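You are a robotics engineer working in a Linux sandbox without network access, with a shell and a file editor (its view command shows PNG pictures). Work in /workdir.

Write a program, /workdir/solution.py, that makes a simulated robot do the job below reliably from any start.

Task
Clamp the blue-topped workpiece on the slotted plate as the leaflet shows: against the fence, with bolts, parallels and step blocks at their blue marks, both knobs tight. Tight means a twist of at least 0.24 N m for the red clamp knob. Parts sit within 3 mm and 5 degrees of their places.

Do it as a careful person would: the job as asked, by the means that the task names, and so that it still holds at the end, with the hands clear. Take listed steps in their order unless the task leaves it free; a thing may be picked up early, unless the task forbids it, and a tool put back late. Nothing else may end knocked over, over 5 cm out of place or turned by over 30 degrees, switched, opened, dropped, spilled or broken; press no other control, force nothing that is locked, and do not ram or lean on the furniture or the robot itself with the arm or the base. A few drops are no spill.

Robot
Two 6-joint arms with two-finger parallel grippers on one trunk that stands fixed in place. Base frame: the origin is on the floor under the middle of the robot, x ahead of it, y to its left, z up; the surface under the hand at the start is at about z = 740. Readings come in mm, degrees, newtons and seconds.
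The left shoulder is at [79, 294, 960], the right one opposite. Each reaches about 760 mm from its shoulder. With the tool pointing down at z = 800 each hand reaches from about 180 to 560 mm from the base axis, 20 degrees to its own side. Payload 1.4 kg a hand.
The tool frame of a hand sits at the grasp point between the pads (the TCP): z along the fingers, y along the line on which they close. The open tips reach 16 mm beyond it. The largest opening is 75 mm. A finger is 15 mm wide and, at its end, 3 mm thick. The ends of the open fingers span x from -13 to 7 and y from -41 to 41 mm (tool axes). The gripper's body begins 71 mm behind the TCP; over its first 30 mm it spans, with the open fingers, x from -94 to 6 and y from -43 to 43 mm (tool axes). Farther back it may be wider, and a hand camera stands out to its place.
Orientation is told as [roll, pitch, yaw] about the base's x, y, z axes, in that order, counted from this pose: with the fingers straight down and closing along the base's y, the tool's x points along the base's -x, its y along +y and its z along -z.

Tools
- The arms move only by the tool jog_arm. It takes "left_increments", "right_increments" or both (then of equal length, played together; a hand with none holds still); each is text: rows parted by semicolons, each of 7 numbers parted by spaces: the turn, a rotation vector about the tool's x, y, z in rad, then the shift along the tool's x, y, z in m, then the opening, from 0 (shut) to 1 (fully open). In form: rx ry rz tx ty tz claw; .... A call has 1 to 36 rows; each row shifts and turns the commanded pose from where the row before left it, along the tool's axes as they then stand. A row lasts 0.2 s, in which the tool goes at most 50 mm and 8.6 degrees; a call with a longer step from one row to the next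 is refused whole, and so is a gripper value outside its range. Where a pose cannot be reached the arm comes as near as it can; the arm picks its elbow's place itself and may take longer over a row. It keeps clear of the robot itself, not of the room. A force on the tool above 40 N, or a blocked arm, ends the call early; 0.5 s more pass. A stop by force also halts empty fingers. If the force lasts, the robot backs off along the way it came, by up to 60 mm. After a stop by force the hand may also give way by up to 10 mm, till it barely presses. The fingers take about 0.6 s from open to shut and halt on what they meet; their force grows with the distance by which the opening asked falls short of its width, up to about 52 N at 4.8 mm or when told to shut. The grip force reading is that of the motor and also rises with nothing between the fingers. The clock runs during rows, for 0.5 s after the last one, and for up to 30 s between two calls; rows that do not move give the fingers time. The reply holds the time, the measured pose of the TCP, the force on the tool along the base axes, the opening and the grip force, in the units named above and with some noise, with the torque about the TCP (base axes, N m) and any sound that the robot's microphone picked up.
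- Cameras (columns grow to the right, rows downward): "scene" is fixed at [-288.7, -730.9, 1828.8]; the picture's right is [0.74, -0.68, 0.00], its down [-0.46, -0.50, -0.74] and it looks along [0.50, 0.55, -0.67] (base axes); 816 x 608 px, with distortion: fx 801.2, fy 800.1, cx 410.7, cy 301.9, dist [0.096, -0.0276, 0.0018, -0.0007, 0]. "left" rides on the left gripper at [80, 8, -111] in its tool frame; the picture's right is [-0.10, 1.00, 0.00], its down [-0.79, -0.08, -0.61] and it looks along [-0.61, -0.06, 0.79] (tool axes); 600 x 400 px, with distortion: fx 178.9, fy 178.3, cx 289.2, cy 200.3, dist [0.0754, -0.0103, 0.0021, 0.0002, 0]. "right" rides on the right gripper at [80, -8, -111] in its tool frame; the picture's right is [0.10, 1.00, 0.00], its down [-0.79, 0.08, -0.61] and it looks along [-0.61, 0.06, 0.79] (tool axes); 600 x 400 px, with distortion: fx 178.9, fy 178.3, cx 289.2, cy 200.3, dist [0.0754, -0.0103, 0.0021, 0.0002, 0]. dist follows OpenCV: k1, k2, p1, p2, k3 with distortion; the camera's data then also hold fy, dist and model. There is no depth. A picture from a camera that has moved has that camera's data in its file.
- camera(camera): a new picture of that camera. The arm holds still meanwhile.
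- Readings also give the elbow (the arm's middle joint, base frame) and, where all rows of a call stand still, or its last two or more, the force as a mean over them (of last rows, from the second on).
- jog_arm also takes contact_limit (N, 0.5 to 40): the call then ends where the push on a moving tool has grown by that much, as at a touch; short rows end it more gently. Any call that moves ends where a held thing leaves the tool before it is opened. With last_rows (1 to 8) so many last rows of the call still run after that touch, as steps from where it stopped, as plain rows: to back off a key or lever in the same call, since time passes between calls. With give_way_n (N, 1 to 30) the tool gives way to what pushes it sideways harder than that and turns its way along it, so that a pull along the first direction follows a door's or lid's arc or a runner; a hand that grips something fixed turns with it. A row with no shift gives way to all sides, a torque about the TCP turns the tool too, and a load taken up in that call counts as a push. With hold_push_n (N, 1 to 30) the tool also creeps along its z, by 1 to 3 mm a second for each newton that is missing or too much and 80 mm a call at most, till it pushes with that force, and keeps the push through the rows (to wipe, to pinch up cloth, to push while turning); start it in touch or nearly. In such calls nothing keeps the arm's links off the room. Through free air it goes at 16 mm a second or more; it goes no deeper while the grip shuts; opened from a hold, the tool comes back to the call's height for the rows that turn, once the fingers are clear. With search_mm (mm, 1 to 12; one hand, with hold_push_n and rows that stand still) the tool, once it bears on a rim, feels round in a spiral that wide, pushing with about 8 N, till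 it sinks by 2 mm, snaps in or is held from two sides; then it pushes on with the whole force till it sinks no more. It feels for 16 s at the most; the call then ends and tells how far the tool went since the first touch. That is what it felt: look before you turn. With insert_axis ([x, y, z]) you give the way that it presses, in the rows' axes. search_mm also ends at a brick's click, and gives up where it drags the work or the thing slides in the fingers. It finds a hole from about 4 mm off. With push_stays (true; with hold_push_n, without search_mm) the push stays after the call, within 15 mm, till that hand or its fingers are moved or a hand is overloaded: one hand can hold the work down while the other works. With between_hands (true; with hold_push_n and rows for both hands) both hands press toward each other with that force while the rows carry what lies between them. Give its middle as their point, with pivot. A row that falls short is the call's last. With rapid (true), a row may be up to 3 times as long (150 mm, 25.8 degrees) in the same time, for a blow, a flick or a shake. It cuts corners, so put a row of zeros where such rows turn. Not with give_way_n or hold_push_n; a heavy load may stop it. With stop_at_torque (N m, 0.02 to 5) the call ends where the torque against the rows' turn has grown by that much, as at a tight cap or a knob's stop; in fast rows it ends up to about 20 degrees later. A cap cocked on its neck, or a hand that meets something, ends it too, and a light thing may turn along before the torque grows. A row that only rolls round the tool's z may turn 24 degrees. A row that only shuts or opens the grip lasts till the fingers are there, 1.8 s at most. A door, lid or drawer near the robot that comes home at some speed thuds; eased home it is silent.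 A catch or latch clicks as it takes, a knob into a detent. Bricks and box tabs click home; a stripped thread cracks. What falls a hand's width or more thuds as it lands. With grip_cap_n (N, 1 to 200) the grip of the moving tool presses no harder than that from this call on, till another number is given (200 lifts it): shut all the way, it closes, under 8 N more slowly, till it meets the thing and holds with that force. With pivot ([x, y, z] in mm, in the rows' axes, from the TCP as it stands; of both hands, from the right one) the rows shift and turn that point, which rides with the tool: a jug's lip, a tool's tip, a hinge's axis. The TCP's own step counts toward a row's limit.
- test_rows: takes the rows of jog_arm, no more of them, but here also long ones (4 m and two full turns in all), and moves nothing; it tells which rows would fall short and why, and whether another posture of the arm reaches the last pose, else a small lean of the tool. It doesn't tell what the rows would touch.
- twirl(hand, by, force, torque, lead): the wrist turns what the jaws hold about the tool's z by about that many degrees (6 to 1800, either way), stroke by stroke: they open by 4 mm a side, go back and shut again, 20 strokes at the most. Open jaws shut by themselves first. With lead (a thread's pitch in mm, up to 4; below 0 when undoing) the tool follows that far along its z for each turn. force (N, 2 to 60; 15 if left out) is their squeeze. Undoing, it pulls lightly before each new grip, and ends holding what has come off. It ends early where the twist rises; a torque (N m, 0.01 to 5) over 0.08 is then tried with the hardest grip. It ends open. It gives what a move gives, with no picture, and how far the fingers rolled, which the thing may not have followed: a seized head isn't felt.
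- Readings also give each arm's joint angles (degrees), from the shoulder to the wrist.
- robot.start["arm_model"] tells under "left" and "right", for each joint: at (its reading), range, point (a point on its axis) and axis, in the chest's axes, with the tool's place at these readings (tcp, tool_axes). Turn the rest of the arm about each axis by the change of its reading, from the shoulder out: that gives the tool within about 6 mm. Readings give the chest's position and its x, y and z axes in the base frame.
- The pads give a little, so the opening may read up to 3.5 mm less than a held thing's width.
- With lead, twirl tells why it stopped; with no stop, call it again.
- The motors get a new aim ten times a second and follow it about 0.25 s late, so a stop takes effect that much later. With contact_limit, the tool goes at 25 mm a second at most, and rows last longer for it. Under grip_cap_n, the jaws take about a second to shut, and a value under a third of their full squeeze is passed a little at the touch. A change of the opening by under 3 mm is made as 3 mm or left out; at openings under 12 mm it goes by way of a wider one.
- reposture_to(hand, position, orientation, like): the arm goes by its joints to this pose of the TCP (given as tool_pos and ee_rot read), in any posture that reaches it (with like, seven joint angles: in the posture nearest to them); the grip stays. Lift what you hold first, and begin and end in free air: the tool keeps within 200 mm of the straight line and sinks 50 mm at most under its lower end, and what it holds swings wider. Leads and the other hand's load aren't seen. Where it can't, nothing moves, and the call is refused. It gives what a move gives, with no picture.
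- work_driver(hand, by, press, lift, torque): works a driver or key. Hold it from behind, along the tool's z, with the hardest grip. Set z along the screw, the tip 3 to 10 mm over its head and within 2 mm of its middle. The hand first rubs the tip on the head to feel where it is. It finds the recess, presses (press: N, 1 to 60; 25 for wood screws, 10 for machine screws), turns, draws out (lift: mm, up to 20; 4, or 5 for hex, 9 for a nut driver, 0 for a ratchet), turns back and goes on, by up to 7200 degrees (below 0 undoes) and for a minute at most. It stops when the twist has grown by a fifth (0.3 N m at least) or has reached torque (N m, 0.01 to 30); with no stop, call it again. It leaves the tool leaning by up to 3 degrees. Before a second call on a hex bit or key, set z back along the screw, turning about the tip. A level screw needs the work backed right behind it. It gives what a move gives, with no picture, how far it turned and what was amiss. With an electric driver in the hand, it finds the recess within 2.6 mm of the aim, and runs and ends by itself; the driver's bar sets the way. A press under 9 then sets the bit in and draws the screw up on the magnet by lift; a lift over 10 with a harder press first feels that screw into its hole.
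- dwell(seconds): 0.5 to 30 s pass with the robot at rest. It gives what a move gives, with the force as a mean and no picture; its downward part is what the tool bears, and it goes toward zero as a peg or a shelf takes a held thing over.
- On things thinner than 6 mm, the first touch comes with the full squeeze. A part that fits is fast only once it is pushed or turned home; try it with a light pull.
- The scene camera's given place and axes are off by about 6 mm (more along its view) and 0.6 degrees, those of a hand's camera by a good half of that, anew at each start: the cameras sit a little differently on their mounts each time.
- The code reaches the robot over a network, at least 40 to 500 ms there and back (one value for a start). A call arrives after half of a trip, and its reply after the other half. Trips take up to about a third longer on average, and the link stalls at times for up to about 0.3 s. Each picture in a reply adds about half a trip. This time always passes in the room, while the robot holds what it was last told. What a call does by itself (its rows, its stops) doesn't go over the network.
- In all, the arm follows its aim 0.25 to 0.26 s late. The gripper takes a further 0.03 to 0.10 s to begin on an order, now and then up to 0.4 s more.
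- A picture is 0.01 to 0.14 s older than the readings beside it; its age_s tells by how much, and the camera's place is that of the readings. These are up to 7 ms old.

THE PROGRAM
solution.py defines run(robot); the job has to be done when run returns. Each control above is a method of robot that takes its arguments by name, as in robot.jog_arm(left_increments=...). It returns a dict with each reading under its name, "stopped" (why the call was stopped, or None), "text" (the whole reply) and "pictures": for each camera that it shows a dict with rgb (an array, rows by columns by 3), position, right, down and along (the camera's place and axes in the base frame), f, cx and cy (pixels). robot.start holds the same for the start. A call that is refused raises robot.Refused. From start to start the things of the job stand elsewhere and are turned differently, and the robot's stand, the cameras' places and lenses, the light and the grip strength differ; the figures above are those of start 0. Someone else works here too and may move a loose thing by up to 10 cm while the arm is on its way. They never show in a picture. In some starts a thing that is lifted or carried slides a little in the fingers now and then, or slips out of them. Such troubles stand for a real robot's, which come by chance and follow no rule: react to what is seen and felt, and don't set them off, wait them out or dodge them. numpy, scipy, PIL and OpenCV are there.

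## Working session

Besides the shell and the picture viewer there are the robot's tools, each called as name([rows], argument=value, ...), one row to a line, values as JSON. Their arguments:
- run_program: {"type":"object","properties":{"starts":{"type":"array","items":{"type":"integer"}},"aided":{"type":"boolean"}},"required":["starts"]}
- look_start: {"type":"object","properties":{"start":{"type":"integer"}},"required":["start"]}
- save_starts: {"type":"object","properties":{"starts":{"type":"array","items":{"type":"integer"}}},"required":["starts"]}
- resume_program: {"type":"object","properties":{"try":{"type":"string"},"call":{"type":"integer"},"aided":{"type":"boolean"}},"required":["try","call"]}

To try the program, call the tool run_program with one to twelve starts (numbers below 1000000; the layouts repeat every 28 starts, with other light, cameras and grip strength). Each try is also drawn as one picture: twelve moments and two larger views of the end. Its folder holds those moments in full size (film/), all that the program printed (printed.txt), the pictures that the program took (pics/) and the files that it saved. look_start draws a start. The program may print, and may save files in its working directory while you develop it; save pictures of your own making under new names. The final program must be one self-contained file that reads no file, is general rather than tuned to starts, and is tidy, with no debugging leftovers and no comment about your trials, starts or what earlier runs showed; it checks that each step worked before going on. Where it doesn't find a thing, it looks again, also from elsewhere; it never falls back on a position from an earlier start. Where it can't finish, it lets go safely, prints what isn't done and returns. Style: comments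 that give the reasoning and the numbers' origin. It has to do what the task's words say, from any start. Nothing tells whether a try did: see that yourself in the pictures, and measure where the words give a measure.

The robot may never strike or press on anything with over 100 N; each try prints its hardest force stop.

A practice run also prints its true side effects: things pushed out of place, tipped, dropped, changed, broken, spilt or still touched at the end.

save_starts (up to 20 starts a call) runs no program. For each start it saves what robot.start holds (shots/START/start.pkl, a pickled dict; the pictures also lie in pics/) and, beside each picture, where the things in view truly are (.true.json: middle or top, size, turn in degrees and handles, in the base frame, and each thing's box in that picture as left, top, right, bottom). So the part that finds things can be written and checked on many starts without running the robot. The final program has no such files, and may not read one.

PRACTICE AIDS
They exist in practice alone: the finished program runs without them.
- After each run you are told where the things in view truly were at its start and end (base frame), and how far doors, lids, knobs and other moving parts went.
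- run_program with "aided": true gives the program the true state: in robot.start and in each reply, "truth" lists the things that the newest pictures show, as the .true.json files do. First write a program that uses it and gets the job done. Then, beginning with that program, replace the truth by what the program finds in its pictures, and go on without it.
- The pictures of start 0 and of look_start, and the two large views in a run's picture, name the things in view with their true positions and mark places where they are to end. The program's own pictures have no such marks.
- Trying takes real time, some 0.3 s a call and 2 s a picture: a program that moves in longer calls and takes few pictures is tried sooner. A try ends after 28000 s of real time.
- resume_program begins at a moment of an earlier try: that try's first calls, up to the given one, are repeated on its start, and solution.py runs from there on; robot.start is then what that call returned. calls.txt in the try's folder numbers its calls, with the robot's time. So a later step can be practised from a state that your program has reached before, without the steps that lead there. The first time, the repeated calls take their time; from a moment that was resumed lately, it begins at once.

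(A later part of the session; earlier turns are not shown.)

View /workdir/tmp/t.png

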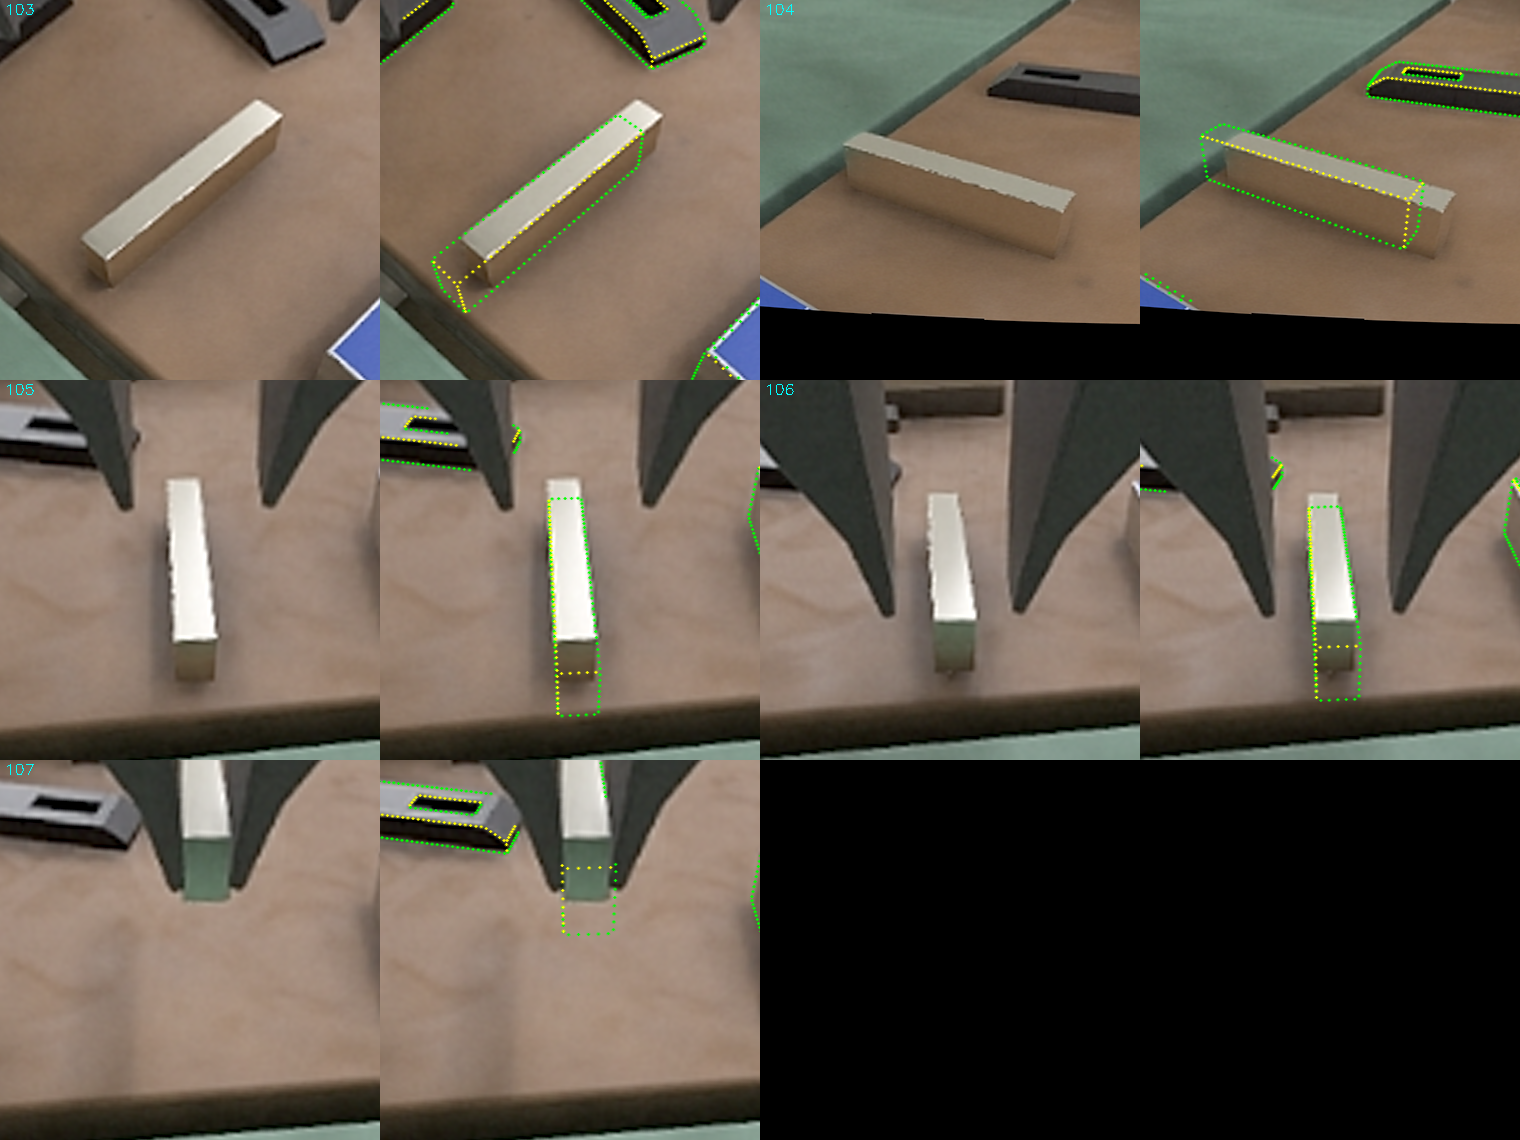

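```bash
cd /workdir; export OMP_NUM_THREADS=1; sed -n 1,162p src/35_parts.py; sed -n 192,240p src/35_parts.py; sed -n 55,135p src/60_bench.py
```

```text
# ---------------------------------------------------------------- colours
# Pictures are compared with the table's brown: `red` and `blue` are the logarithms of these
# channels over the green one, `light` is that of green, and all three are zero on the table.
# Each paint tells from 0 to 1 how well a colour fits; the ramps lie between the measured
# colours of table and parts.

def log_colour(rgb):
    r, g, b = np.moveaxis(np.log(rgb + 4), -1, 0)
    return np.stack([r - g, b - g, g], -1)


def ramp(value, low, high):
    return ((value - low) / (high - low)).clip(0, 1)


def grey(red, blue, light):
    return ramp(blue - red, 0.12, 0.3) * ramp(blue, 0.7, 0.45) * ramp(red, -0.5, -0.38)


def black(red, blue, light):
    shade = ramp(light, -0.7, -1.0) * ramp(red, 0.3, 0.15) * ramp(red, -0.5, -0.38)
    return np.maximum(grey(red, blue, light) * ramp(light, 0.3, -0.1), shade)


def steel(red, blue, light):
    return grey(red, blue, light) * ramp(light, -0.25, 0.05)


def bright_steel(red, blue, light):
    return steel(red, blue, light) * ramp(blue - red, 0.24, 0.36)


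def blue_or_steel(red, blue, light):
    return np.maximum(ramp(blue, 0.35, 0.6), 0.7 * steel(red, blue, light))


def knob_red(red, blue, light):
    return ramp(red, 0.2, 0.45)


def fence_green(red, blue, light):
    return ramp(red, -0.3, -0.42) * ramp(blue, 0.4, 0.25)


def not_table(red, blue, light):
    return ramp(np.hypot(red, blue) + ramp(abs(light), 0.8, 1.2), 0.14, 0.24)


# ---------------------------------------------------------------- the parts
# A part's frame has its origin in the middle of its foot and z up, as it is built in.
# All sizes were measured in close pictures.

def turns(count):
    return turn(Z, np.arange(count) * 360 / count)


class Pinch:
    """Two opposite faces: `frame` lies midway with y across them, `faces` are (x0, x1, z0, z1)."""

    def __init__(self, frame, width, *faces):
        self.frame, self.width, self.faces = frame, width, np.array(faces, float)


class Kind:
    """What all parts of one sort share.

    `symmetry` lists the poses that leave it the same and `rests` its other stable attitudes.
    `painted` are the pieces that show in its `paint`; bare steel mirrors the table in its
    sides, so where none are given only the face that lies uppermost counts. `shiny` are bright
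    pieces that tell its ends apart. `faces`, if given, are the only directions from which it
    shows enough edges to be measured. From its `leans` it rights itself when it is let go.
    """

    def __init__(self, name, solid, paint, painted, symmetry, rests, pinches, shiny=(), faces=None,
                 leans=()):
        self.name, self.solid, self.paint, self.painted = name, solid, paint, painted
        self.symmetry, self.pinches, self.shiny, self.faces = symmetry, pinches, shiny, faces
        self.round = len(symmetry) >= 8  # its turn about its own axis does not matter
        self.skin = solid.skin(4)
        self.rests = [self.set_down(rest) for rest in [np.eye(4)] + rests]
        self.leans = [self.set_down(lean) for lean in leans]

    def set_down(self, attitude):
        """The attitude with its lowest point at z = 0 and its middle over the origin."""
        x, y, _ = apply(attitude, self.solid.middle[None])[0]
        return shift(-x, -y, -self.solid.lowest(attitude)) @ attitude

    def levelled(self, pose):
        """The pose turned about its middle into the nearest stable attitude, and by what angle."""
        ups = (np.array(self.rests)[:, None] @ self.symmetry)[..., Z, :3].reshape(-1, 3)
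        up = ups[(ups @ pose[Z, :3]).argmax()]
        angle = np.degrees(np.arccos(min(up @ pose[Z, :3], 1)))
        tilt = twist(np.r_[0, 0, 0, angle * unit(np.cross(up, pose[Z, :3]))])
        return pose @ about(self.solid.middle, tilt), angle

    def patch(self, pose):
        if self.painted:
            return self.painted
        height = apply(pose, self.solid.corners)[:, 2]
        return [self.solid.corners[height > np.median(height)]]

    def middle(self, pose):
        return (pose @ np.r_[self.solid.middle, 1])[..., :3]

    def gap(self, pose, other):
        """The least twist, about the part's middle, from `pose` to `other` or its equals."""
        centre = shift(*self.solid.middle)
        gaps = untwist(inv(pose @ centre) @ other @ self.symmetry @ centre)
        return gaps[norm(gaps, axis=1).argmin()] * [1, 1, 1, 1, 1, not self.round]

    def matches(self, pose, others):
        """How many of the other poses are much the same as `pose`."""
        return sum(norm(self.gap(pose, other)) < 8 for other in others)


class Thing:
    def __init__(self, kind, pose=None):
        self.kind, self.pose = kind, pose  # no pose: it is not found, or it is in a hand
        self.goal = None  # where it is to be built in, once that is settled
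        self.last_known = None  # its pose when it was last seen clearly or handled
        self.not_at = []  # the poses at which it has been missed

    @property
    def middle(self):
        return self.kind.middle(self.pose)

    def near_goal(self):
        return (self.pose is not None and self.goal is not None
                and norm((self.middle - self.kind.middle(self.goal))[:2]) < 15)

    def error(self):
        """How far it is off its goal, in mm or in twice as many degrees."""
        gap = self.kind.gap(self.pose, self.goal)
        return max(norm(gap[:3]), norm(gap[3:]) / 2)

    def nearly_placed(self):
        """Whether it stands on the right support, the right way round, and just needs shifting."""
        return self.near_goal() and self.error() < 8 and abs(self.middle - self.kind.middle(self.goal))[Z] < 2.5

    def overlaps(self, other):
        """Whether another part, as it was sighted, would reach well into this one."""
        depth = self.kind.solid.distance(apply(inv(self.pose) @ other.pose, other.kind.skin))
        return (depth < -2).mean() > 0.04 or norm(self.middle - other.middle) < 9


ACROSS_X, ACROSS_Y, ACROSS_Z = turn(Z, 90), np.eye(4), turn(X, 90)
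WHITE = np.array([0.33, 0.33, 0.33])


def workpiece():
    marks = Marks().add(circle(1, 20, sides=4) @ [[29.2, 24.2, 0], [-29.2, 24.2, 0], [0, 0, 1]],
                        (-0.5, -0.5, 1), closed=True)
    for line in ([(-27, 0, 20), (27, 0, 20)], [(0, -22, 20), (0, 22, 20)]):
        marks.add(line, (0.5, 0.5, 0), stroke=True)
    return Kind("workpiece", Solid(box(-30, 30, -25, 25, 0, 20), marks=marks), blue_or_steel, None,
                turns(2), [turn(X, 90), turn(Y, 90), turn(X, 180)],
                [Pinch(ACROSS_Y, 50, (-30, 30, 0, 20)), Pinch(ACROSS_X, 60, (-25, 25, 0, 20)),
                 Pinch(shift(z=10) @ ACROSS_Z, 20, (-30, 30, -25, 25))])


def fence():
    body = box(-28, 28, -7, 7, 10, 38)
    pins = [np.vstack([circle(2.6, 0, x, sides=12), rod(3.9, 1.5, 10, x, sides=12)])
            for x in (-PIN_Y, PIN_Y)]
    return Kind("fence", Solid(body, *pins), fence_green, [body], turns(2),
                [turn(X, 90), turn(Y, 90), turn(X, 180)],
                [Pinch(ACROSS_Y, 14, (-28, 28, 10, 38)), Pinch(ACROSS_X, 56, (-7, 7, 10, 38))], pins)


def bolt():
    head = box(-11, 11, -8.5, 8.5, 0, 5.5)
    shank = np.vstack([rod(4, 5.5, 77, sides=12), circle(3, 78, sides=12)])
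    thread = Marks(1.5).add(circle(4.1, 48, sides=12), WHITE, closed=True)
    return Kind("bolt", Solid(head, shank, marks=thread), black, [head, rod(4, 5.5, 48)], turns(2),
                [turn(X, 93.6), turn(Y, 95.6)],
                [Pinch(frame, 8, (-3, 3, 15, 72)) for frame in turns(8)[:4]], [rod(4, 48, 78)])


def washer():
    hole = Marks(1.5).add(circle(4.5, 4), closed=True).add(circle(4.5, 0), closed=True)
    over = shift(z=4) @ turn(X, 180)
    return Kind("washer", Solid(rod(11, 0, 4, sides=24), marks=hole), bright_steel, None,
                np.vstack([turns(24), turns(24) @ over]), [], [Pinch(ACROSS_Y, 22, (-4, 4, 0, 4))])


def knob():
    half = np.array([(16, 0.6), (15.1, 2.2), (12.9, 5.35)])
    outline = np.vstack([half * signs for signs in grid([1, -1], [1, -1])])
    pair = np.vstack([np.c_[outline * scale, np.full(len(outline), z)]
                      for scale, z in ((1, 8), (1, 18.5), (0.91, 20))])
    lobes = list(apply(turns(8)[:4], pair))
    marks = Marks(1.5).add(circle(7, 20), (0, 0.5, 0.5), closed=True)
    marks.add(circle(4, 20), -WHITE, closed=True).add(circle(4, 0), WHITE, closed=True)
    flat = turn(Z, 22.5)
    return Kind("knob", Solid(*lobes, rod(9, 0, 8), marks=marks), knob_red, lobes, turns(8),
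                [turn(X, 180), turn(X, 90) @ flat, turn(X, 49) @ flat],
                [Pinch(flat, 29.8, (-6, 6, 8, 18.5)), Pinch(ACROSS_Y, 31.5, (-5, 5, 8, 18.5))])


def bearing_cap():
    """Another job's part, which is easily taken for the fence."""
    body, holes = box(-28, 28, -8.5, 8.5, 0, 12), Marks(1.5)
    for x in (-20, 20):
        holes.add(circle(3, 12, x, sides=12), -WHITE, closed=True)
    return Kind("bearing cap", Solid(body, marks=holes), fence_green, [body], turns(2), [], [])


WORKPIECE, PARALLEL, BLOCK, STRAP = workpiece(), parallel(), step_block(), strap()
FENCE, BOLT, WASHER, KNOB, CAP = fence(), bolt(), washer(), knob(), bearing_cap()
            free = room >= 0
            finger = (FINGER_SKIN + opening[free, None, None] * [0, 0.5, 0]) * [1, side, 1]
            room[free] = np.minimum(room[free], self.room(apply(tools[free], finger), headroom))
        return room


class Bench:
    """What is known to lie where."""

    PARTS = {BOLT: 2, FENCE: 1, PARALLEL: 2, WORKPIECE: 1, BLOCK: 2, STRAP: 2, WASHER: 2, KNOB: 2}
    CELL = 2.5
    LITTER_TOP = TABLE + 24  # the other jobs' parts on this table are no higher

    def __init__(self):
        self.things = [Thing(kind) for kind, count in self.PARTS.items() for _ in range(count)]
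        self.begun = False
        self.fixtures = {PLATE: np.eye(4)}
        self.zones = {LEAFLET_ZONE: np.eye(4), TALL_ZONE: np.eye(4)}  # these bar hands, not sight
        self.table = level_grid((TABLE_FRONT, 330), (TABLE_RIGHT, TABLE_LEFT), self.CELL, TABLE)
        self.litter = np.zeros(self.table.shape[:2], bool)  # where things of no known kind lie

    def missing(self, kind=None):
        return [t for t in self.things if t.pose is None and kind in (None, t.kind)]

    def solids(self, but=()):
        return [*self.fixtures.items(),
                *[(t.kind.solid, t.pose) for t in self.things if t.pose is not None and t not in but]]

    def relief(self, but=(), floor=TABLE):
        return Relief([*self.solids(but), *self.zones.items()], floor)

    def ground(self, centre, half):
        """The part of the table within `half` of a point, raised where the board lies, and
        where the plate does once anything can have fallen on it."""
        first, last = self.cells(centre - half), self.cells(centre + half)
        points = self.table[first[0]:last[0] + 1, first[1]:last[1] + 1].copy()
        for solid, half_size, top in ((BOARD, (150, 62), TABLE + 8), (PLATE, (70, 142), 0)):
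            if solid in self.fixtures and (solid is BOARD or self.begun):
                local = apply(inv(self.fixtures[solid]), points)[..., :2]
                points[(abs(local) < half_size).all(-1), 2] = top
        return points

    def cells(self, points):
        cells = np.rint((points[..., :2] - self.table[0, 0, :2]) / self.CELL).astype(int)
        return cells.clip(0, np.subtract(self.litter.shape, 1))

    def in_litter(self, points):
        """For each set of points, how deep (mm) it may dip into things of no known kind."""
        i, j = np.moveaxis(self.cells(points), -1, 0)
        return (self.litter[i, j] * (self.LITTER_TOP - points[..., 2])).max(-1, initial=0)

    def chart(self, views):
        """Note where something unknown covers the table."""
        covered, _ = mosaic(views, self.table, not_table, self.solids())
        # A part hides some table in each view; only what is never bare has a footing there.
        litter = cv2.morphologyEx(np.uint8(covered > 0.75), cv2.MORPH_OPEN, np.ones((3, 3))) > 0
        near_known = Relief(self.solids(), TABLE).below(self.table)[..., 4] > TABLE + 1
        self.litter = litter & ~near_known

    def free_spots(self, kind, but):
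        """Points of the table where a part can be put down, and the free room round each."""
        taken = self.litter | (self.relief(but).below(self.table)[..., 0] > TABLE + 1)
        taken[:6] = taken[:, -6:] = True  # the table's front and left edges
        room = cv2.distanceTransform(np.uint8(~taken), cv2.DIST_L2, 5) * self.CELL
        spots, room = self.table[::4, ::4].reshape(-1, 3), room[::4, ::4].ravel()
        enough = room > kind.solid.radius + 4
        return spots[enough], room[enough]
```

```bash
cd /workdir && wc -l src/*.py && cat src/45_finder.py
```

```text
   125 src/10_geometry.py
   126 src/20_solids.py
    97 src/30_models.py
   275 src/35_parts.py
   168 src/40_vision.py
   292 src/45_finder.py
   336 src/50_arm.py
   121 src/60_bench.py
   200 src/70_rig.py
   174 src/75_scout.py
   184 src/80_planner.py
   303 src/85_handler.py
   102 src/87_winder.py
   268 src/90_job.py
  2771 total


# ---------------------------------------------------------------- finding things

def level_grid(x, y, cell, height):
    x, y = np.meshgrid(np.arange(*x, cell), np.arange(*y, cell), indexing="ij")
    return np.stack([x, y, np.full(x.shape, height)], -1).astype(float)


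def mosaic(views, points, paint, others=()):
    """Mean paint at a sheet of points, the nearer views weighing more, and the total weight."""
    total, weight = np.zeros((2,) + points.shape[:2], np.float32)
    for view in views:
        distance = norm(points - view.eye, axis=-1)
        near = distance[::2, ::2] < 480  # every other cell will do for what is hidden
        near[near] = view.sees(points[::2, ::2][near], others)
        near = cv2.resize(np.uint8(near), distance.shape[::-1], interpolation=cv2.INTER_NEAREST)
        share = near * (200 / distance) ** 2
        total += share * view.painted(points, paint)
        weight += share
    return total / np.maximum(weight, 1e-6), weight


def pattern_poses(image, points, pattern, headings):
    """For each heading the pose where a flat pattern(x, y) best fits the image; best first."""
    cell = points[1, 0, 0] - points[0, 0, 0]
    sheet = level_grid((-240, 241), (-240, 241), cell, 0)
    found = []
    for heading in headings:
        x, y, _ = np.moveaxis(apply(turn(Z, -heading), sheet), -1, 0)
        match = cv2.filter2D(image, -1, pattern(x, y).astype(np.float32),
                             borderType=cv2.BORDER_CONSTANT)
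        best = np.unravel_index(match.argmax(), match.shape)
        found.append((match[best], shift(*points[best]) @ turn(Z, heading)))
    return [pose for _, pose in sorted(found, key=lambda item: -item[0])]


def plate_guesses(view):
    """Likely poses of the plate, from its pattern of red slots and pockets in a bright frame."""
    def pattern(x, y):
        x, y = abs(x), abs(y)
        sunk = (y > LAND_END) | (x < SLOT_HALF) | (abs(x - SLOT_PITCH) < SLOT_HALF)
        return (2.5 * (sunk & (x < RIM_X) & (y < RIM_Y))
                - ((x < RIM_X + RIM_WIDTH) & (y < RIM_Y + RIM_WIDTH)))

    points = level_grid((-260, 300), (-400, 400), 2.5, 0)
    vivid, weight = mosaic([view], points, lambda red, blue, light: abs(red))
    vivid = np.where(weight > 0, vivid - np.median(vivid[weight > 0]), 0).clip(-0.3, 0.3)
    return pattern_poses(vivid, points, pattern, range(-24, 25, 4))[:4]


def table_brown(views):
    """The table's colour in a camera, from the strip that runs round the plate."""
    points = level_grid((-160, 190), (-200, 300), 8, TABLE).reshape(-1, 3)
    colours = [view.colours(view.project(points[view.sees(points, [(PLATE, np.eye(4))])])[None])[0]
               for view in views]
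    return np.median(log_colour(np.vstack(colours)), 0)


def flat_doubt(pose, sideways, heading, height=0.5, lean=0.2):
    """A basis for Fit, for something that lies on a level surface."""
    return np.kron(np.eye(2), pose[:3, :3].T) * [sideways, sideways, height, lean, lean, heading]


def best_fit(views, shape, guesses, basis):
    fits = [Fit(views, shape, guess, basis) for guess in guesses]
    return max(fits, key=lambda fit: fit.support * min(fit.count, 300))


def pale_outline(views, height, margin, headings):
    """The pose of something paler than the table; margin(x, y) is the distance outside its edge."""
    def pattern(x, y):
        distance = margin(x, y)
        return -np.sign(distance) * (abs(distance) < 9)

    points = level_grid((TABLE_FRONT, 300), (TABLE_RIGHT, TABLE_LEFT), 3, height)
    light, weight = mosaic(views, points, lambda red, blue, light: light, [(PLATE, np.eye(4))])
    seen = (weight > 0).astype(np.float32)
    around = cv2.GaussianBlur(light, (0, 0), 4) / (cv2.GaussianBlur(seen, (0, 0), 4) + 1e-6)
    # Clipping lets a long faint edge count for more than a short glaring one.
    return pattern_poses(seen * (light - around).clip(-0.08, 0.08), points, pattern, headings)[0]


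def find_board(views):
    best = pale_outline(views, TABLE + 8, lambda x, y: np.maximum(abs(x) - 150, abs(y) - 62),
                        range(-90, 90, 3)) @ shift(z=-8)
    return best_fit(views, BOARD, best @ turns(2), flat_doubt(best, 3, 1.5))


def find_leaflet(views):
    """The leaflet's pose, from the foot of its 436 mm wide sheet."""
    return pale_outline(views, TABLE, lambda x, y: np.where(x < 15, np.maximum(-x, abs(y) - 218), 99),
                        range(-12, 13))


def stencil(pieces, size):
    """The cells that convex pieces (corners counted in cells from the middle) cover, and a band
    round them."""
    inside = np.zeros((size, size), np.uint8)
    for piece in pieces:
        corners = ((piece + size // 2) * 16).astype(np.int32)
        cv2.fillConvexPoly(inside, cv2.convexHull(corners), 1, shift=4)
    band = cv2.dilate(inside, np.ones((7, 7), np.uint8)) - inside
    return inside.astype(np.float32), band.astype(np.float32)


def template(inside, band):
    return inside / (inside.sum() + 1) - band / (band.sum() + 1)


class Window:
    """How much of a paint one view shows on a small screen that stands at `centre` and faces it."""

    SIZE = 72

    def __init__(self, view, centre, half, paint, others):
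        self.eye, self.centre, self.cell = view.eye, centre, 2 * half / self.SIZE
        self.ahead = unit(centre - view.eye)
        right = unit(np.cross(view.pose[:3, 1], self.ahead))
        self.axes = np.array([right, np.cross(self.ahead, right)])
        steps = (np.indices((self.SIZE,) * 2)[::-1].transpose(1, 2, 0) - self.SIZE // 2) * self.cell
        points = centre + steps @ self.axes
        # Only what is well in front of the screen can hide the part.
        nearer = points[::2, ::2].reshape(-1, 3)
        nearer = nearer + 0.4 * half * unit(view.eye - nearer)
        coarse = view.sees(nearer, others).reshape(self.SIZE // 2, -1)
        self.open = np.kron(coarse, np.ones((2, 2))).astype(np.float32)
        self.paint = view.painted(points, paint)

    def silhouette(self, pieces, pose):
        rays = [apply(pose, piece) - self.eye for piece in pieces]
        scale = norm(self.centre - self.eye) / self.cell
        return stencil([scale * r @ self.axes.T / (r @ self.ahead)[:, None] for r in rays], self.SIZE)

    def contrast(self, pieces, pose):
        """Paint inside the silhouette less paint around it, and the share that is in sight."""
        inside, band = self.silhouette(pieces, pose)
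        seen = [(area * self.open).sum() + 1 for area in (inside, band)]
        means = [(area * self.open * self.paint).sum() / n for area, n in zip((inside, band), seen)]
        return means[0] - means[1], (seen[0] - 1) / (inside.sum() + 1)

    def slide(self, pieces, pose):
        """The best contrast within 10 cells of the pose, and the pose moved there on its level."""
        image = np.pad(self.open * (self.paint - 0.3), 10)
        match = cv2.matchTemplate(image, template(*self.silhouette(pieces, pose)), cv2.TM_CCORR)
        _, score, _, best = cv2.minMaxLoc(match)
        ray = self.centre - self.eye + (np.array(best) - 10) * self.cell @ self.axes
        moved = self.eye + ray * (self.centre - self.eye)[2] / min(ray[2], -1) - self.centre
        return score, shift(*moved) @ pose


class Sighting:
    """A guess at a part's pose, refined and scored in the views that show it best."""

    def __init__(self, views, kind, guess, basis, others, odds=0.0):
        self.views = views = closest_views(views, kind.middle(guess), others)
        # The guess may be turned about the part's middle rather than about its foot.
        swing = np.cross(kind.solid.middle, np.radians(basis[3:]), axisb=0, axisc=0)
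        self.fit = Fit(views, kind.solid, guess, basis + np.vstack([swing, 0 * swing]), others)
        self.kind, self.pose, self.middle = kind, self.fit.pose, kind.middle(self.fit.pose)
        self.contrast = paint_contrast(views, kind.patch(self.pose), kind.paint, self.pose, others)
        if kind.shiny:
            self.contrast += 0.5 * paint_contrast(views, kind.shiny, bright_steel, self.pose, others)
        # Most parts stand upright, so other attitudes must be clearly better to win; most of all
        # one that leans with nothing known to lean on, or whose sides hardly show.
        if kind.levelled(self.pose)[1] > 6:
            gap = min(solid.distance(apply(inv(pose) @ self.pose, kind.skin)).min() for solid, pose in others)
            odds -= (0.1 if gap < 6 else 0.19) + 0.12 * (kind.painted is None)
        elif (self.pose @ kind.symmetry)[:, Z, Z].max() < 0.9:
            odds -= 0.08
        self.score = self.contrast + self.fit.support + odds


def closest_views(views, point, others, count=3):
    around = point + 8 * np.vstack([np.eye(3), -np.eye(2, 3)])
    ranked = sorted((norm(view.eye - point) / view.sees(around, others).mean().clip(1e-3), i)
                    for i, view in enumerate(views))
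    return [views[i] for cost, i in ranked[:count] if cost < min(600, 2.2 * ranked[0][0])]


def paint_contrast(views, patch, paint, pose, others):
    corners = apply(pose, np.vstack(patch))
    half = 1.2 * norm(corners - corners.mean(0), axis=1).max() + 6
    results = [Window(view, corners.mean(0), half, paint, others).contrast(patch, pose)
               for view in views]
    return sum(c * share for c, share in results) / max(sum(share for _, share in results), 0.6)


def crowding(views, kind, pose, others):
    """The share of the table round a part that is covered by unknown things."""
    reach = kind.solid.radius + 14
    points = level_grid((-reach, reach), (-reach, reach), 3, TABLE) + kind.middle(pose) * [1, 1, 0]
    gap = norm(points[:, :, None, :2] - apply(pose, kind.skin)[::3, :2], axis=-1).min(-1)
    covered, weight = mosaic(views, points, not_table, [*others, (kind.solid, pose)])
    ring = (gap > 5) & (gap < 14) & (weight > 0)
    return (covered[ring].sum() + 5) / (ring.sum() + 25)


def paint_spots(views, paint, patch, attitudes, points, others, count):
    """Places on a sheet of points where the paint looks like the patch does from above."""
    image, weight = mosaic(views, points, paint, others)
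    image = np.where(weight > 0, image, 0.3).astype(np.float32)
    cell = points[1, 0, 0] - points[0, 0, 0]
    outlines = [[apply(pose, piece)[:, 1::-1] / cell for piece in patch] for pose in attitudes]
    match = np.max([cv2.filter2D(image, -1, template(*stencil(o, 45))) for o in outlines], 0)
    # Tall parts smear when views are merged, so a plain blot of their size counts as well.
    width = np.ptp(np.vstack(outlines[0]), axis=0).min()
    match += cv2.GaussianBlur(image, (0, 0), width / 3) - cv2.GaussianBlur(image, (0, 0), 1.5 * width)
    peak = (match >= cv2.dilate(match, np.ones((15, 15), np.uint8))) & (match > 0.2)
    peak &= cv2.erode(np.uint8(weight > 0), np.ones((3, 3), np.uint8)) > 0
    return points[peak][np.argsort(-match[peak])[:count]]


def pose_guesses(views, kind, ground, others, spots):
    """Poses on the sheet of points `ground` whose silhouettes fit the kind's paint; best first."""
    guesses = []
    for rest in kind.rests:
        patch = kind.patch(rest)
        offset = apply(rest, np.vstack(patch)).mean(0)
        alike = (rest @ kind.symmetry @ inv(rest))[:, 2, 2] > 0.99
        attitudes = turn(Z, np.arange(0, 360 / alike.sum(), 9)) @ shift(*-offset) @ rest
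        sheet = ground + [0, 0, offset[2]]
        for spot in paint_spots(views, kind.paint, patch, attitudes, sheet, others, spots):
            for view in closest_views(views, spot, others, 1):
                window = Window(view, spot, 1.2 * kind.solid.radius + 8, kind.paint, others)
                slid = [window.slide(patch, pose) for pose in shift(*spot) @ attitudes]
                scores, poses = map(np.array, zip(*slid))
                scores *= (scores >= np.roll(scores, 1)) & (scores >= np.roll(scores, -1))
                for i in np.argsort(-scores)[:min(2, (scores > 0.25).sum())]:
                    near = closest_views(views, kind.middle(poses[i]), others)
                    guesses.append((paint_contrast(near, patch, kind.paint, poses[i], others), poses[i]))
    return [pose for _, pose in sorted(guesses, key=lambda guess: -guess[0])]


def edge_field(image, grain):
    """The edges in an image, as complex numbers of size 0 to 1. Their angles are doubled, so it
    does not matter which side is the brighter."""
    down, across = np.gradient(cv2.GaussianBlur(image, (0, 0), 0.8))
    field = (down + 1j * across) ** 2
    return field / (abs(field) + grain ** 2)


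def parallels_on_plate(views, centre, half, others, expected):
    """Sightings of a parallel on the plate, whose colour it shares, by its edges alone. Along the
    slots or at their ends it is not sought, for there the lands and the rim would pass for one."""
    guesses, views = [], closest_views(views, centre * [1, 1, 0], others)
    for rest in PARALLEL.rests:
        top = apply(rest, PARALLEL.patch(rest)[0])
        sheet = level_grid((-90, 90), (18 - LAND_END, LAND_END - 18), 1, top[0, Z])
        field = np.zeros(sheet.shape[:2], complex)
        for view in views:
            seen = view.sees(sheet.reshape(-1, 3), others).reshape(field.shape)
            field += seen * edge_field(view.painted(sheet, lambda red, blue, light: light), 0.015)
        for heading in turn(Z, np.arange(30, 151, 3)):
            rim = edge_field(stencil([apply(heading, top)[:, 1::-1]], 81)[0], 0.2)
            match = sum(cv2.filter2D(part(field), -1, part(rim)) for part in (np.real, np.imag))
            match *= (norm((sheet - centre)[..., :2], axis=-1) < half + 20) & on_plate(sheet)
            best = np.unravel_index(match.argmax(), match.shape)
            guesses += [(match[best], shift(*sheet[best][:2]) @ heading @ rest)] * int(match[best] > 0)
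    poses = [pose for pose in expected if on_plate(PARALLEL.middle(pose))]
    for _, pose in sorted(guesses, key=lambda guess: -guess[0]):
        poses += [pose] * (len(poses) < 5 and not PARALLEL.matches(pose, poses))
    found = [Sighting(views, PARALLEL, pose, flat_doubt(pose, 2.5, 3), others) for pose in poses]
    # A true one has a support of 0.45 to 0.8. One that stands also half fits as if it lay.
    for s in found:
        s.score = 2 * s.fit.support + 0.15 * min(PARALLEL.matches(s.pose, expected), 1)
        s.score -= 0.2 if abs(s.pose[Z, Z]) > 0.9 else 0.5
    return [s for s in found if abs(s.middle[Y]) < LAND_END - 14]


def find(views, kind, ground, others, spots, expected=(), seats=()):
    """Sightings of parts of a kind, each at a place of its own; the best first.

    `expected` are poses from earlier sightings, `seats` those that a socket or peg prescribes.
    """
    guesses = [*expected, *pose_guesses(views, kind, ground, others, spots)[:6 + spots]]
    found = [Sighting(views, kind, pose, flat_doubt(pose, 2.5, 4, 2), others) for pose in guesses]
    for pose in [s.pose for s in sorted(found, key=lambda s: -s.score)[:4]]:
        # A part may also lean on something, or lie higher.
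        free = Sighting(views, kind, pose, flat_doubt(pose, 3, 4, 4, 9), others)
        level, lean = kind.levelled(free.pose)
        found += [Sighting(views, kind, level, flat_doubt(level, 2, 2, 2), others)] + [free] * int(lean > 6)
        # A knob's silhouette hardly tells which way its lobes point.
        if kind is KNOB:
            found += [Sighting(views, kind, turned, flat_doubt(turned, 2.5, 4, 2), others)
                      for turned in pose @ turn(Z, [-15, 15] if abs(pose[Z, Z]) > 0.99 else [22.5])]
    found += [Sighting(views, kind, pose, flat_doubt(pose, 1.5, 1, 1), others, 0.25) for pose in seats]
    apart = []
    for sighting in sorted(found, key=lambda sighting: -sighting.score):
        if all(norm(sighting.middle - other.middle) > 16 for other in apart):
            apart.append(sighting)
    return apart
```

```bash
cd /workdir && cat src/75_scout.py
```

```text
# ---------------------------------------------------------------- finding the parts

class Scout:
    """Finds the parts and keeps track of them."""

    # Table points that together show each arm's half of the bench; more for a second round.
    TOURS = [{1: [(-140, 40), (-130, 230), (0, 280), (185, 265), (140, 70)],
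              -1: [(-140, -120), (-140, -310), (-20, -280), (110, -290), (100, -170)]},
             {1: [(-120, 140), (-60, 320), (60, 200), (100, 320), (230, 290), (120, 0)],
              -1: [(-120, -30), (-80, -220), (-100, -400), (30, -390), (30, -210), (190, -330),
                   (130, -90)]}]
    # True parts score 1.0 to 1.7 from close by and a little less from afar; chance gives up to 0.8.
    LIKELY, SURE, CLEAR = 0.65, 0.9, 1.1

    def __init__(self, rig):
        self.rig, self.bench = rig, rig.bench
        self.latest = None  # the last view that was taken of the plate

    def tour(self, arm, number):
        return [view for x, y in self.TOURS[number % 2][arm.side]
                for view in self.rig.look(arm, (x, y, TABLE), 230, radius=90)]

    def survey(self):
        """Calibrate the arms and find the fixtures and the parts."""
        bench, views = self.bench, []
        for arm in self.rig.arms:
            self.rig.calibrate(arm)
            views += self.tour(arm, 0)
        bench.fixtures[LEAFLET] = find_leaflet(views)
        del bench.zones[LEAFLET_ZONE]
        board = find_board(views)
        if board.support > 0.3:
            bench.fixtures[BOARD] = board.pose
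        # What is found masks its place for the rest, so the clearest sightings go first. Before
        # all come the bolts, whose shiny ends look like other parts lying behind them.
        self.assign(views, bench.missing(BOLT), self.SURE)
        self.assign(views, bench.missing(), self.CLEAR)
        self.assign(views, bench.missing(), self.LIKELY)
        if bench.missing():
            views += self.tour(self.rig.arms[1], 1) + self.tour(self.rig.arms[0], 1)
            self.assign(views, bench.missing(), self.LIKELY)
        bench.chart(views)
        del bench.zones[TALL_ZONE]
        bench.begun = True

    def sightings(self, views, kind, centre, half, spots, but, expected=()):
        """Sightings round a point, scored also by where they lie; `but` are the things sought."""
        fixtures, others = self.bench.fixtures, self.bench.solids(but)
        seats = [fixtures[BOARD] @ place for place in BOARD_PLACES.get(kind, []) if BOARD in fixtures]
        seats = [pose for pose in seats if norm((kind.middle(pose) - centre)[:2]) < half]
        found = find(views, kind, self.bench.ground(centre, half), others, spots, expected, seats)
        missed = [pose for thing in but if thing.kind is kind for pose in thing.not_at]
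        for s in found:
            s.score -= 0.2 * max(kind.matches(s.pose, missed) - 1, 0)
            # A piece of something bigger can look like a part; so can the leaflet's margin.
            s.score -= 0.8 * ramp(crowding(s.views, kind, s.pose, others), 0.25, 0.65)
            s.score -= 0.5 * (LEAFLET.distance(apply(inv(fixtures[LEAFLET]), s.middle[None]))[0] < 3)
        if kind is PARALLEL:
            found = [s for s in found if not on_plate(s.middle)]
            found += parallels_on_plate(views, centre, half, others, expected) if self.bench.begun else []
        found.sort(key=lambda s: -s.score)
        return [s for s in found if not any(
            t.overlaps(s) for t in self.bench.things if t.pose is not None and t not in but)]

    def assign(self, views, things, least, centre=np.zeros(3), half=500):
        """Give the things the best sightings round a point."""
        missing, seen = list(things), []
        if any(thing.kind is FENCE for thing in things):
            missing += [Thing(CAP), Thing(CAP)]
        kinds = dict.fromkeys(thing.kind for thing in missing)
        found = [s for kind in kinds for s in self.sightings(views, kind, centre, half, 11, things)]
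        for sighting in found:
            # Far from the plate lie the other jobs' parts, some of which look much alike.
            sighting.score -= max(norm(sighting.middle) - 400, 0) / 300
        for sighting in sorted(found, key=lambda s: -s.score):
            takers = [thing for thing in missing if thing.kind is sighting.kind]
            if takers and sighting.score > least and not any(t.overlaps(sighting) for t in seen):
                takers[0].pose = sighting.pose
                if sighting.score > self.CLEAR:
                    takers[0].last_known = sighting.pose
                missing.remove(takers[0])
                seen.append(takers[0])

    def views_of(self, point, distance, radius, count, avoid=()):
        """Views of a point from different sides, by the nearer arm if it can."""
        views = []
        for arm in sorted(self.rig.arms, key=lambda arm: norm(arm.shoulder - point)):
            while len(views) < count:
                more = self.rig.look(arm, point, distance, radius=radius, tilt=35, avoid=[*views, *avoid])
                if not more:
                    break
                views += more
        if not views:
            raise Mishap("neither arm can get a view of a part")
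        return views

    def inspect(self, thing, sure, tried):
        """Look closely at where a thing should be, and renew its pose; None if it is not there.
        The views are unlike those in `tried`, to which they are added."""
        kind, centre = thing.kind, thing.middle
        views = self.views_of(centre, 140, kind.solid.radius, 2, tried[-4:])
        tried += views
        expected = [thing.pose, thing.goal] if thing.near_goal() else [thing.pose]
        found = self.sightings(views, kind, centre, 35, 2, [thing], expected)
        # Where it is known to have been, less proof will do; it may lie against a dark background.
        known = [] if thing.last_known is None else [thing.last_known]
        found = [s for s in found if s.score + 0.2 * kind.matches(s.pose, known) > sure]
        # Its own shadow can score as well as a black part, so where it is expected comes first.
        best = max(found, default=None, key=lambda s: s.score + 0.4 * kind.matches(s.pose, expected[:1]))
        thing.pose = best and best.pose
        if thing.pose is not None and not thing.near_goal():
            self.ground(thing, views)
        for rival in (STRAP, BLOCK, CAP):
            if thing.pose is not None and rival.paint is kind.paint and rival is not kind:
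                if any(s.score > best.score and thing.overlaps(s)
                       for s in self.sightings(views, rival, thing.middle, 25, 1, [thing])):
                    thing.pose = None

    def ground(self, thing, views):
        """Pictures tell height only to 2 or 3 mm, so a part that near a support is set on it."""
        levels = np.array([TABLE, TABLE + 8, 0] + [TABLE + 17] * (thing.kind is WASHER))
        gaps = levels - thing.kind.solid.lowest(thing.pose)
        if abs(gaps).min() < 3.5:
            pose = raised(thing.pose, gaps[abs(gaps).argmin()])
            thing.pose = Fit(views, thing.kind.solid, pose, flat_doubt(pose, 2, 1, 0.1),
                             self.bench.solids([thing])).pose

    def review(self, things, sideways=1.5, height=0.15):
        """Measure built-in parts, whose height is known, from two sides; returns whether they
        all show as they should."""
        middle = np.mean([thing.middle for thing in things], 0)
        radius = max(norm(thing.middle - middle) + thing.kind.solid.radius for thing in things)
        views, sound = self.views_of(middle, max(130, 2.5 * radius), radius, 2), True
        for thing in things:
            near, far = (Fit(views, thing.kind.solid, thing.pose, flat_doubt(thing.pose, doubt, 2, height),
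                             self.bench.solids([thing])) for doubt in (sideways, 4.5))
            fit = far if far.merit > 1.2 * near.merit else near
            thing.pose = fit.pose
            sound &= fit.support > 0.3 or fit.count < 30  # a true fit has 0.4 to 0.8
        self.latest = views[-1]
        return sound

    def still_there(self, thing):
        """Whether a built-in part is in its place; in doubt it is given a closer look."""
        fit = Fit([self.latest], thing.kind.solid, thing.pose, flat_doubt(thing.pose, 1, 1, 0.15),
                  self.bench.solids([thing]))
        return fit.support > 0.45 or fit.count < 20 or self.review([thing]) and thing.error() < 3

    def locate(self, thing):
        """Make sure of a thing's pose; if it has gone, search round its place and then all over."""
        known = thing.last_known
        last = thing.pose if known is None else known
        centre, tried = None if last is None else thing.kind.middle(last), []
        for attempt in range(6):
            if attempt == 1 and known is not None:
                thing.pose = known
            elif attempt in (2, 3) and last is not None:
                views = self.views_of(centre * [1, 1, 0] + [0, 0, TABLE], 120 + 50 * attempt, 90, 3)
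                self.assign(views, [thing], self.LIKELY, centre, 150)
            elif attempt > 1:
                views = [view for arm in self.rig.arms for view in self.tour(arm, attempt)]
                self.assign(views, [thing], self.LIKELY)
            if thing.pose is not None:
                self.inspect(thing, self.SURE - 0.035 * attempt, tried)
            if thing.pose is not None:
                break
        else:
            raise Mishap(f"a {thing.kind.name} was not found")
        # A block may have tumbled; of the two poses that look alike, it takes the lesser turn.
        if thing.kind is BLOCK and known is not None and norm((thing.middle - centre)[:2]) < 120:
            thing.pose = thing.last_known = min(thing.pose, thing.pose @ ON_BACK,
                                                key=lambda pose: norm(untwist(inv(known) @ pose)[3:]))
```

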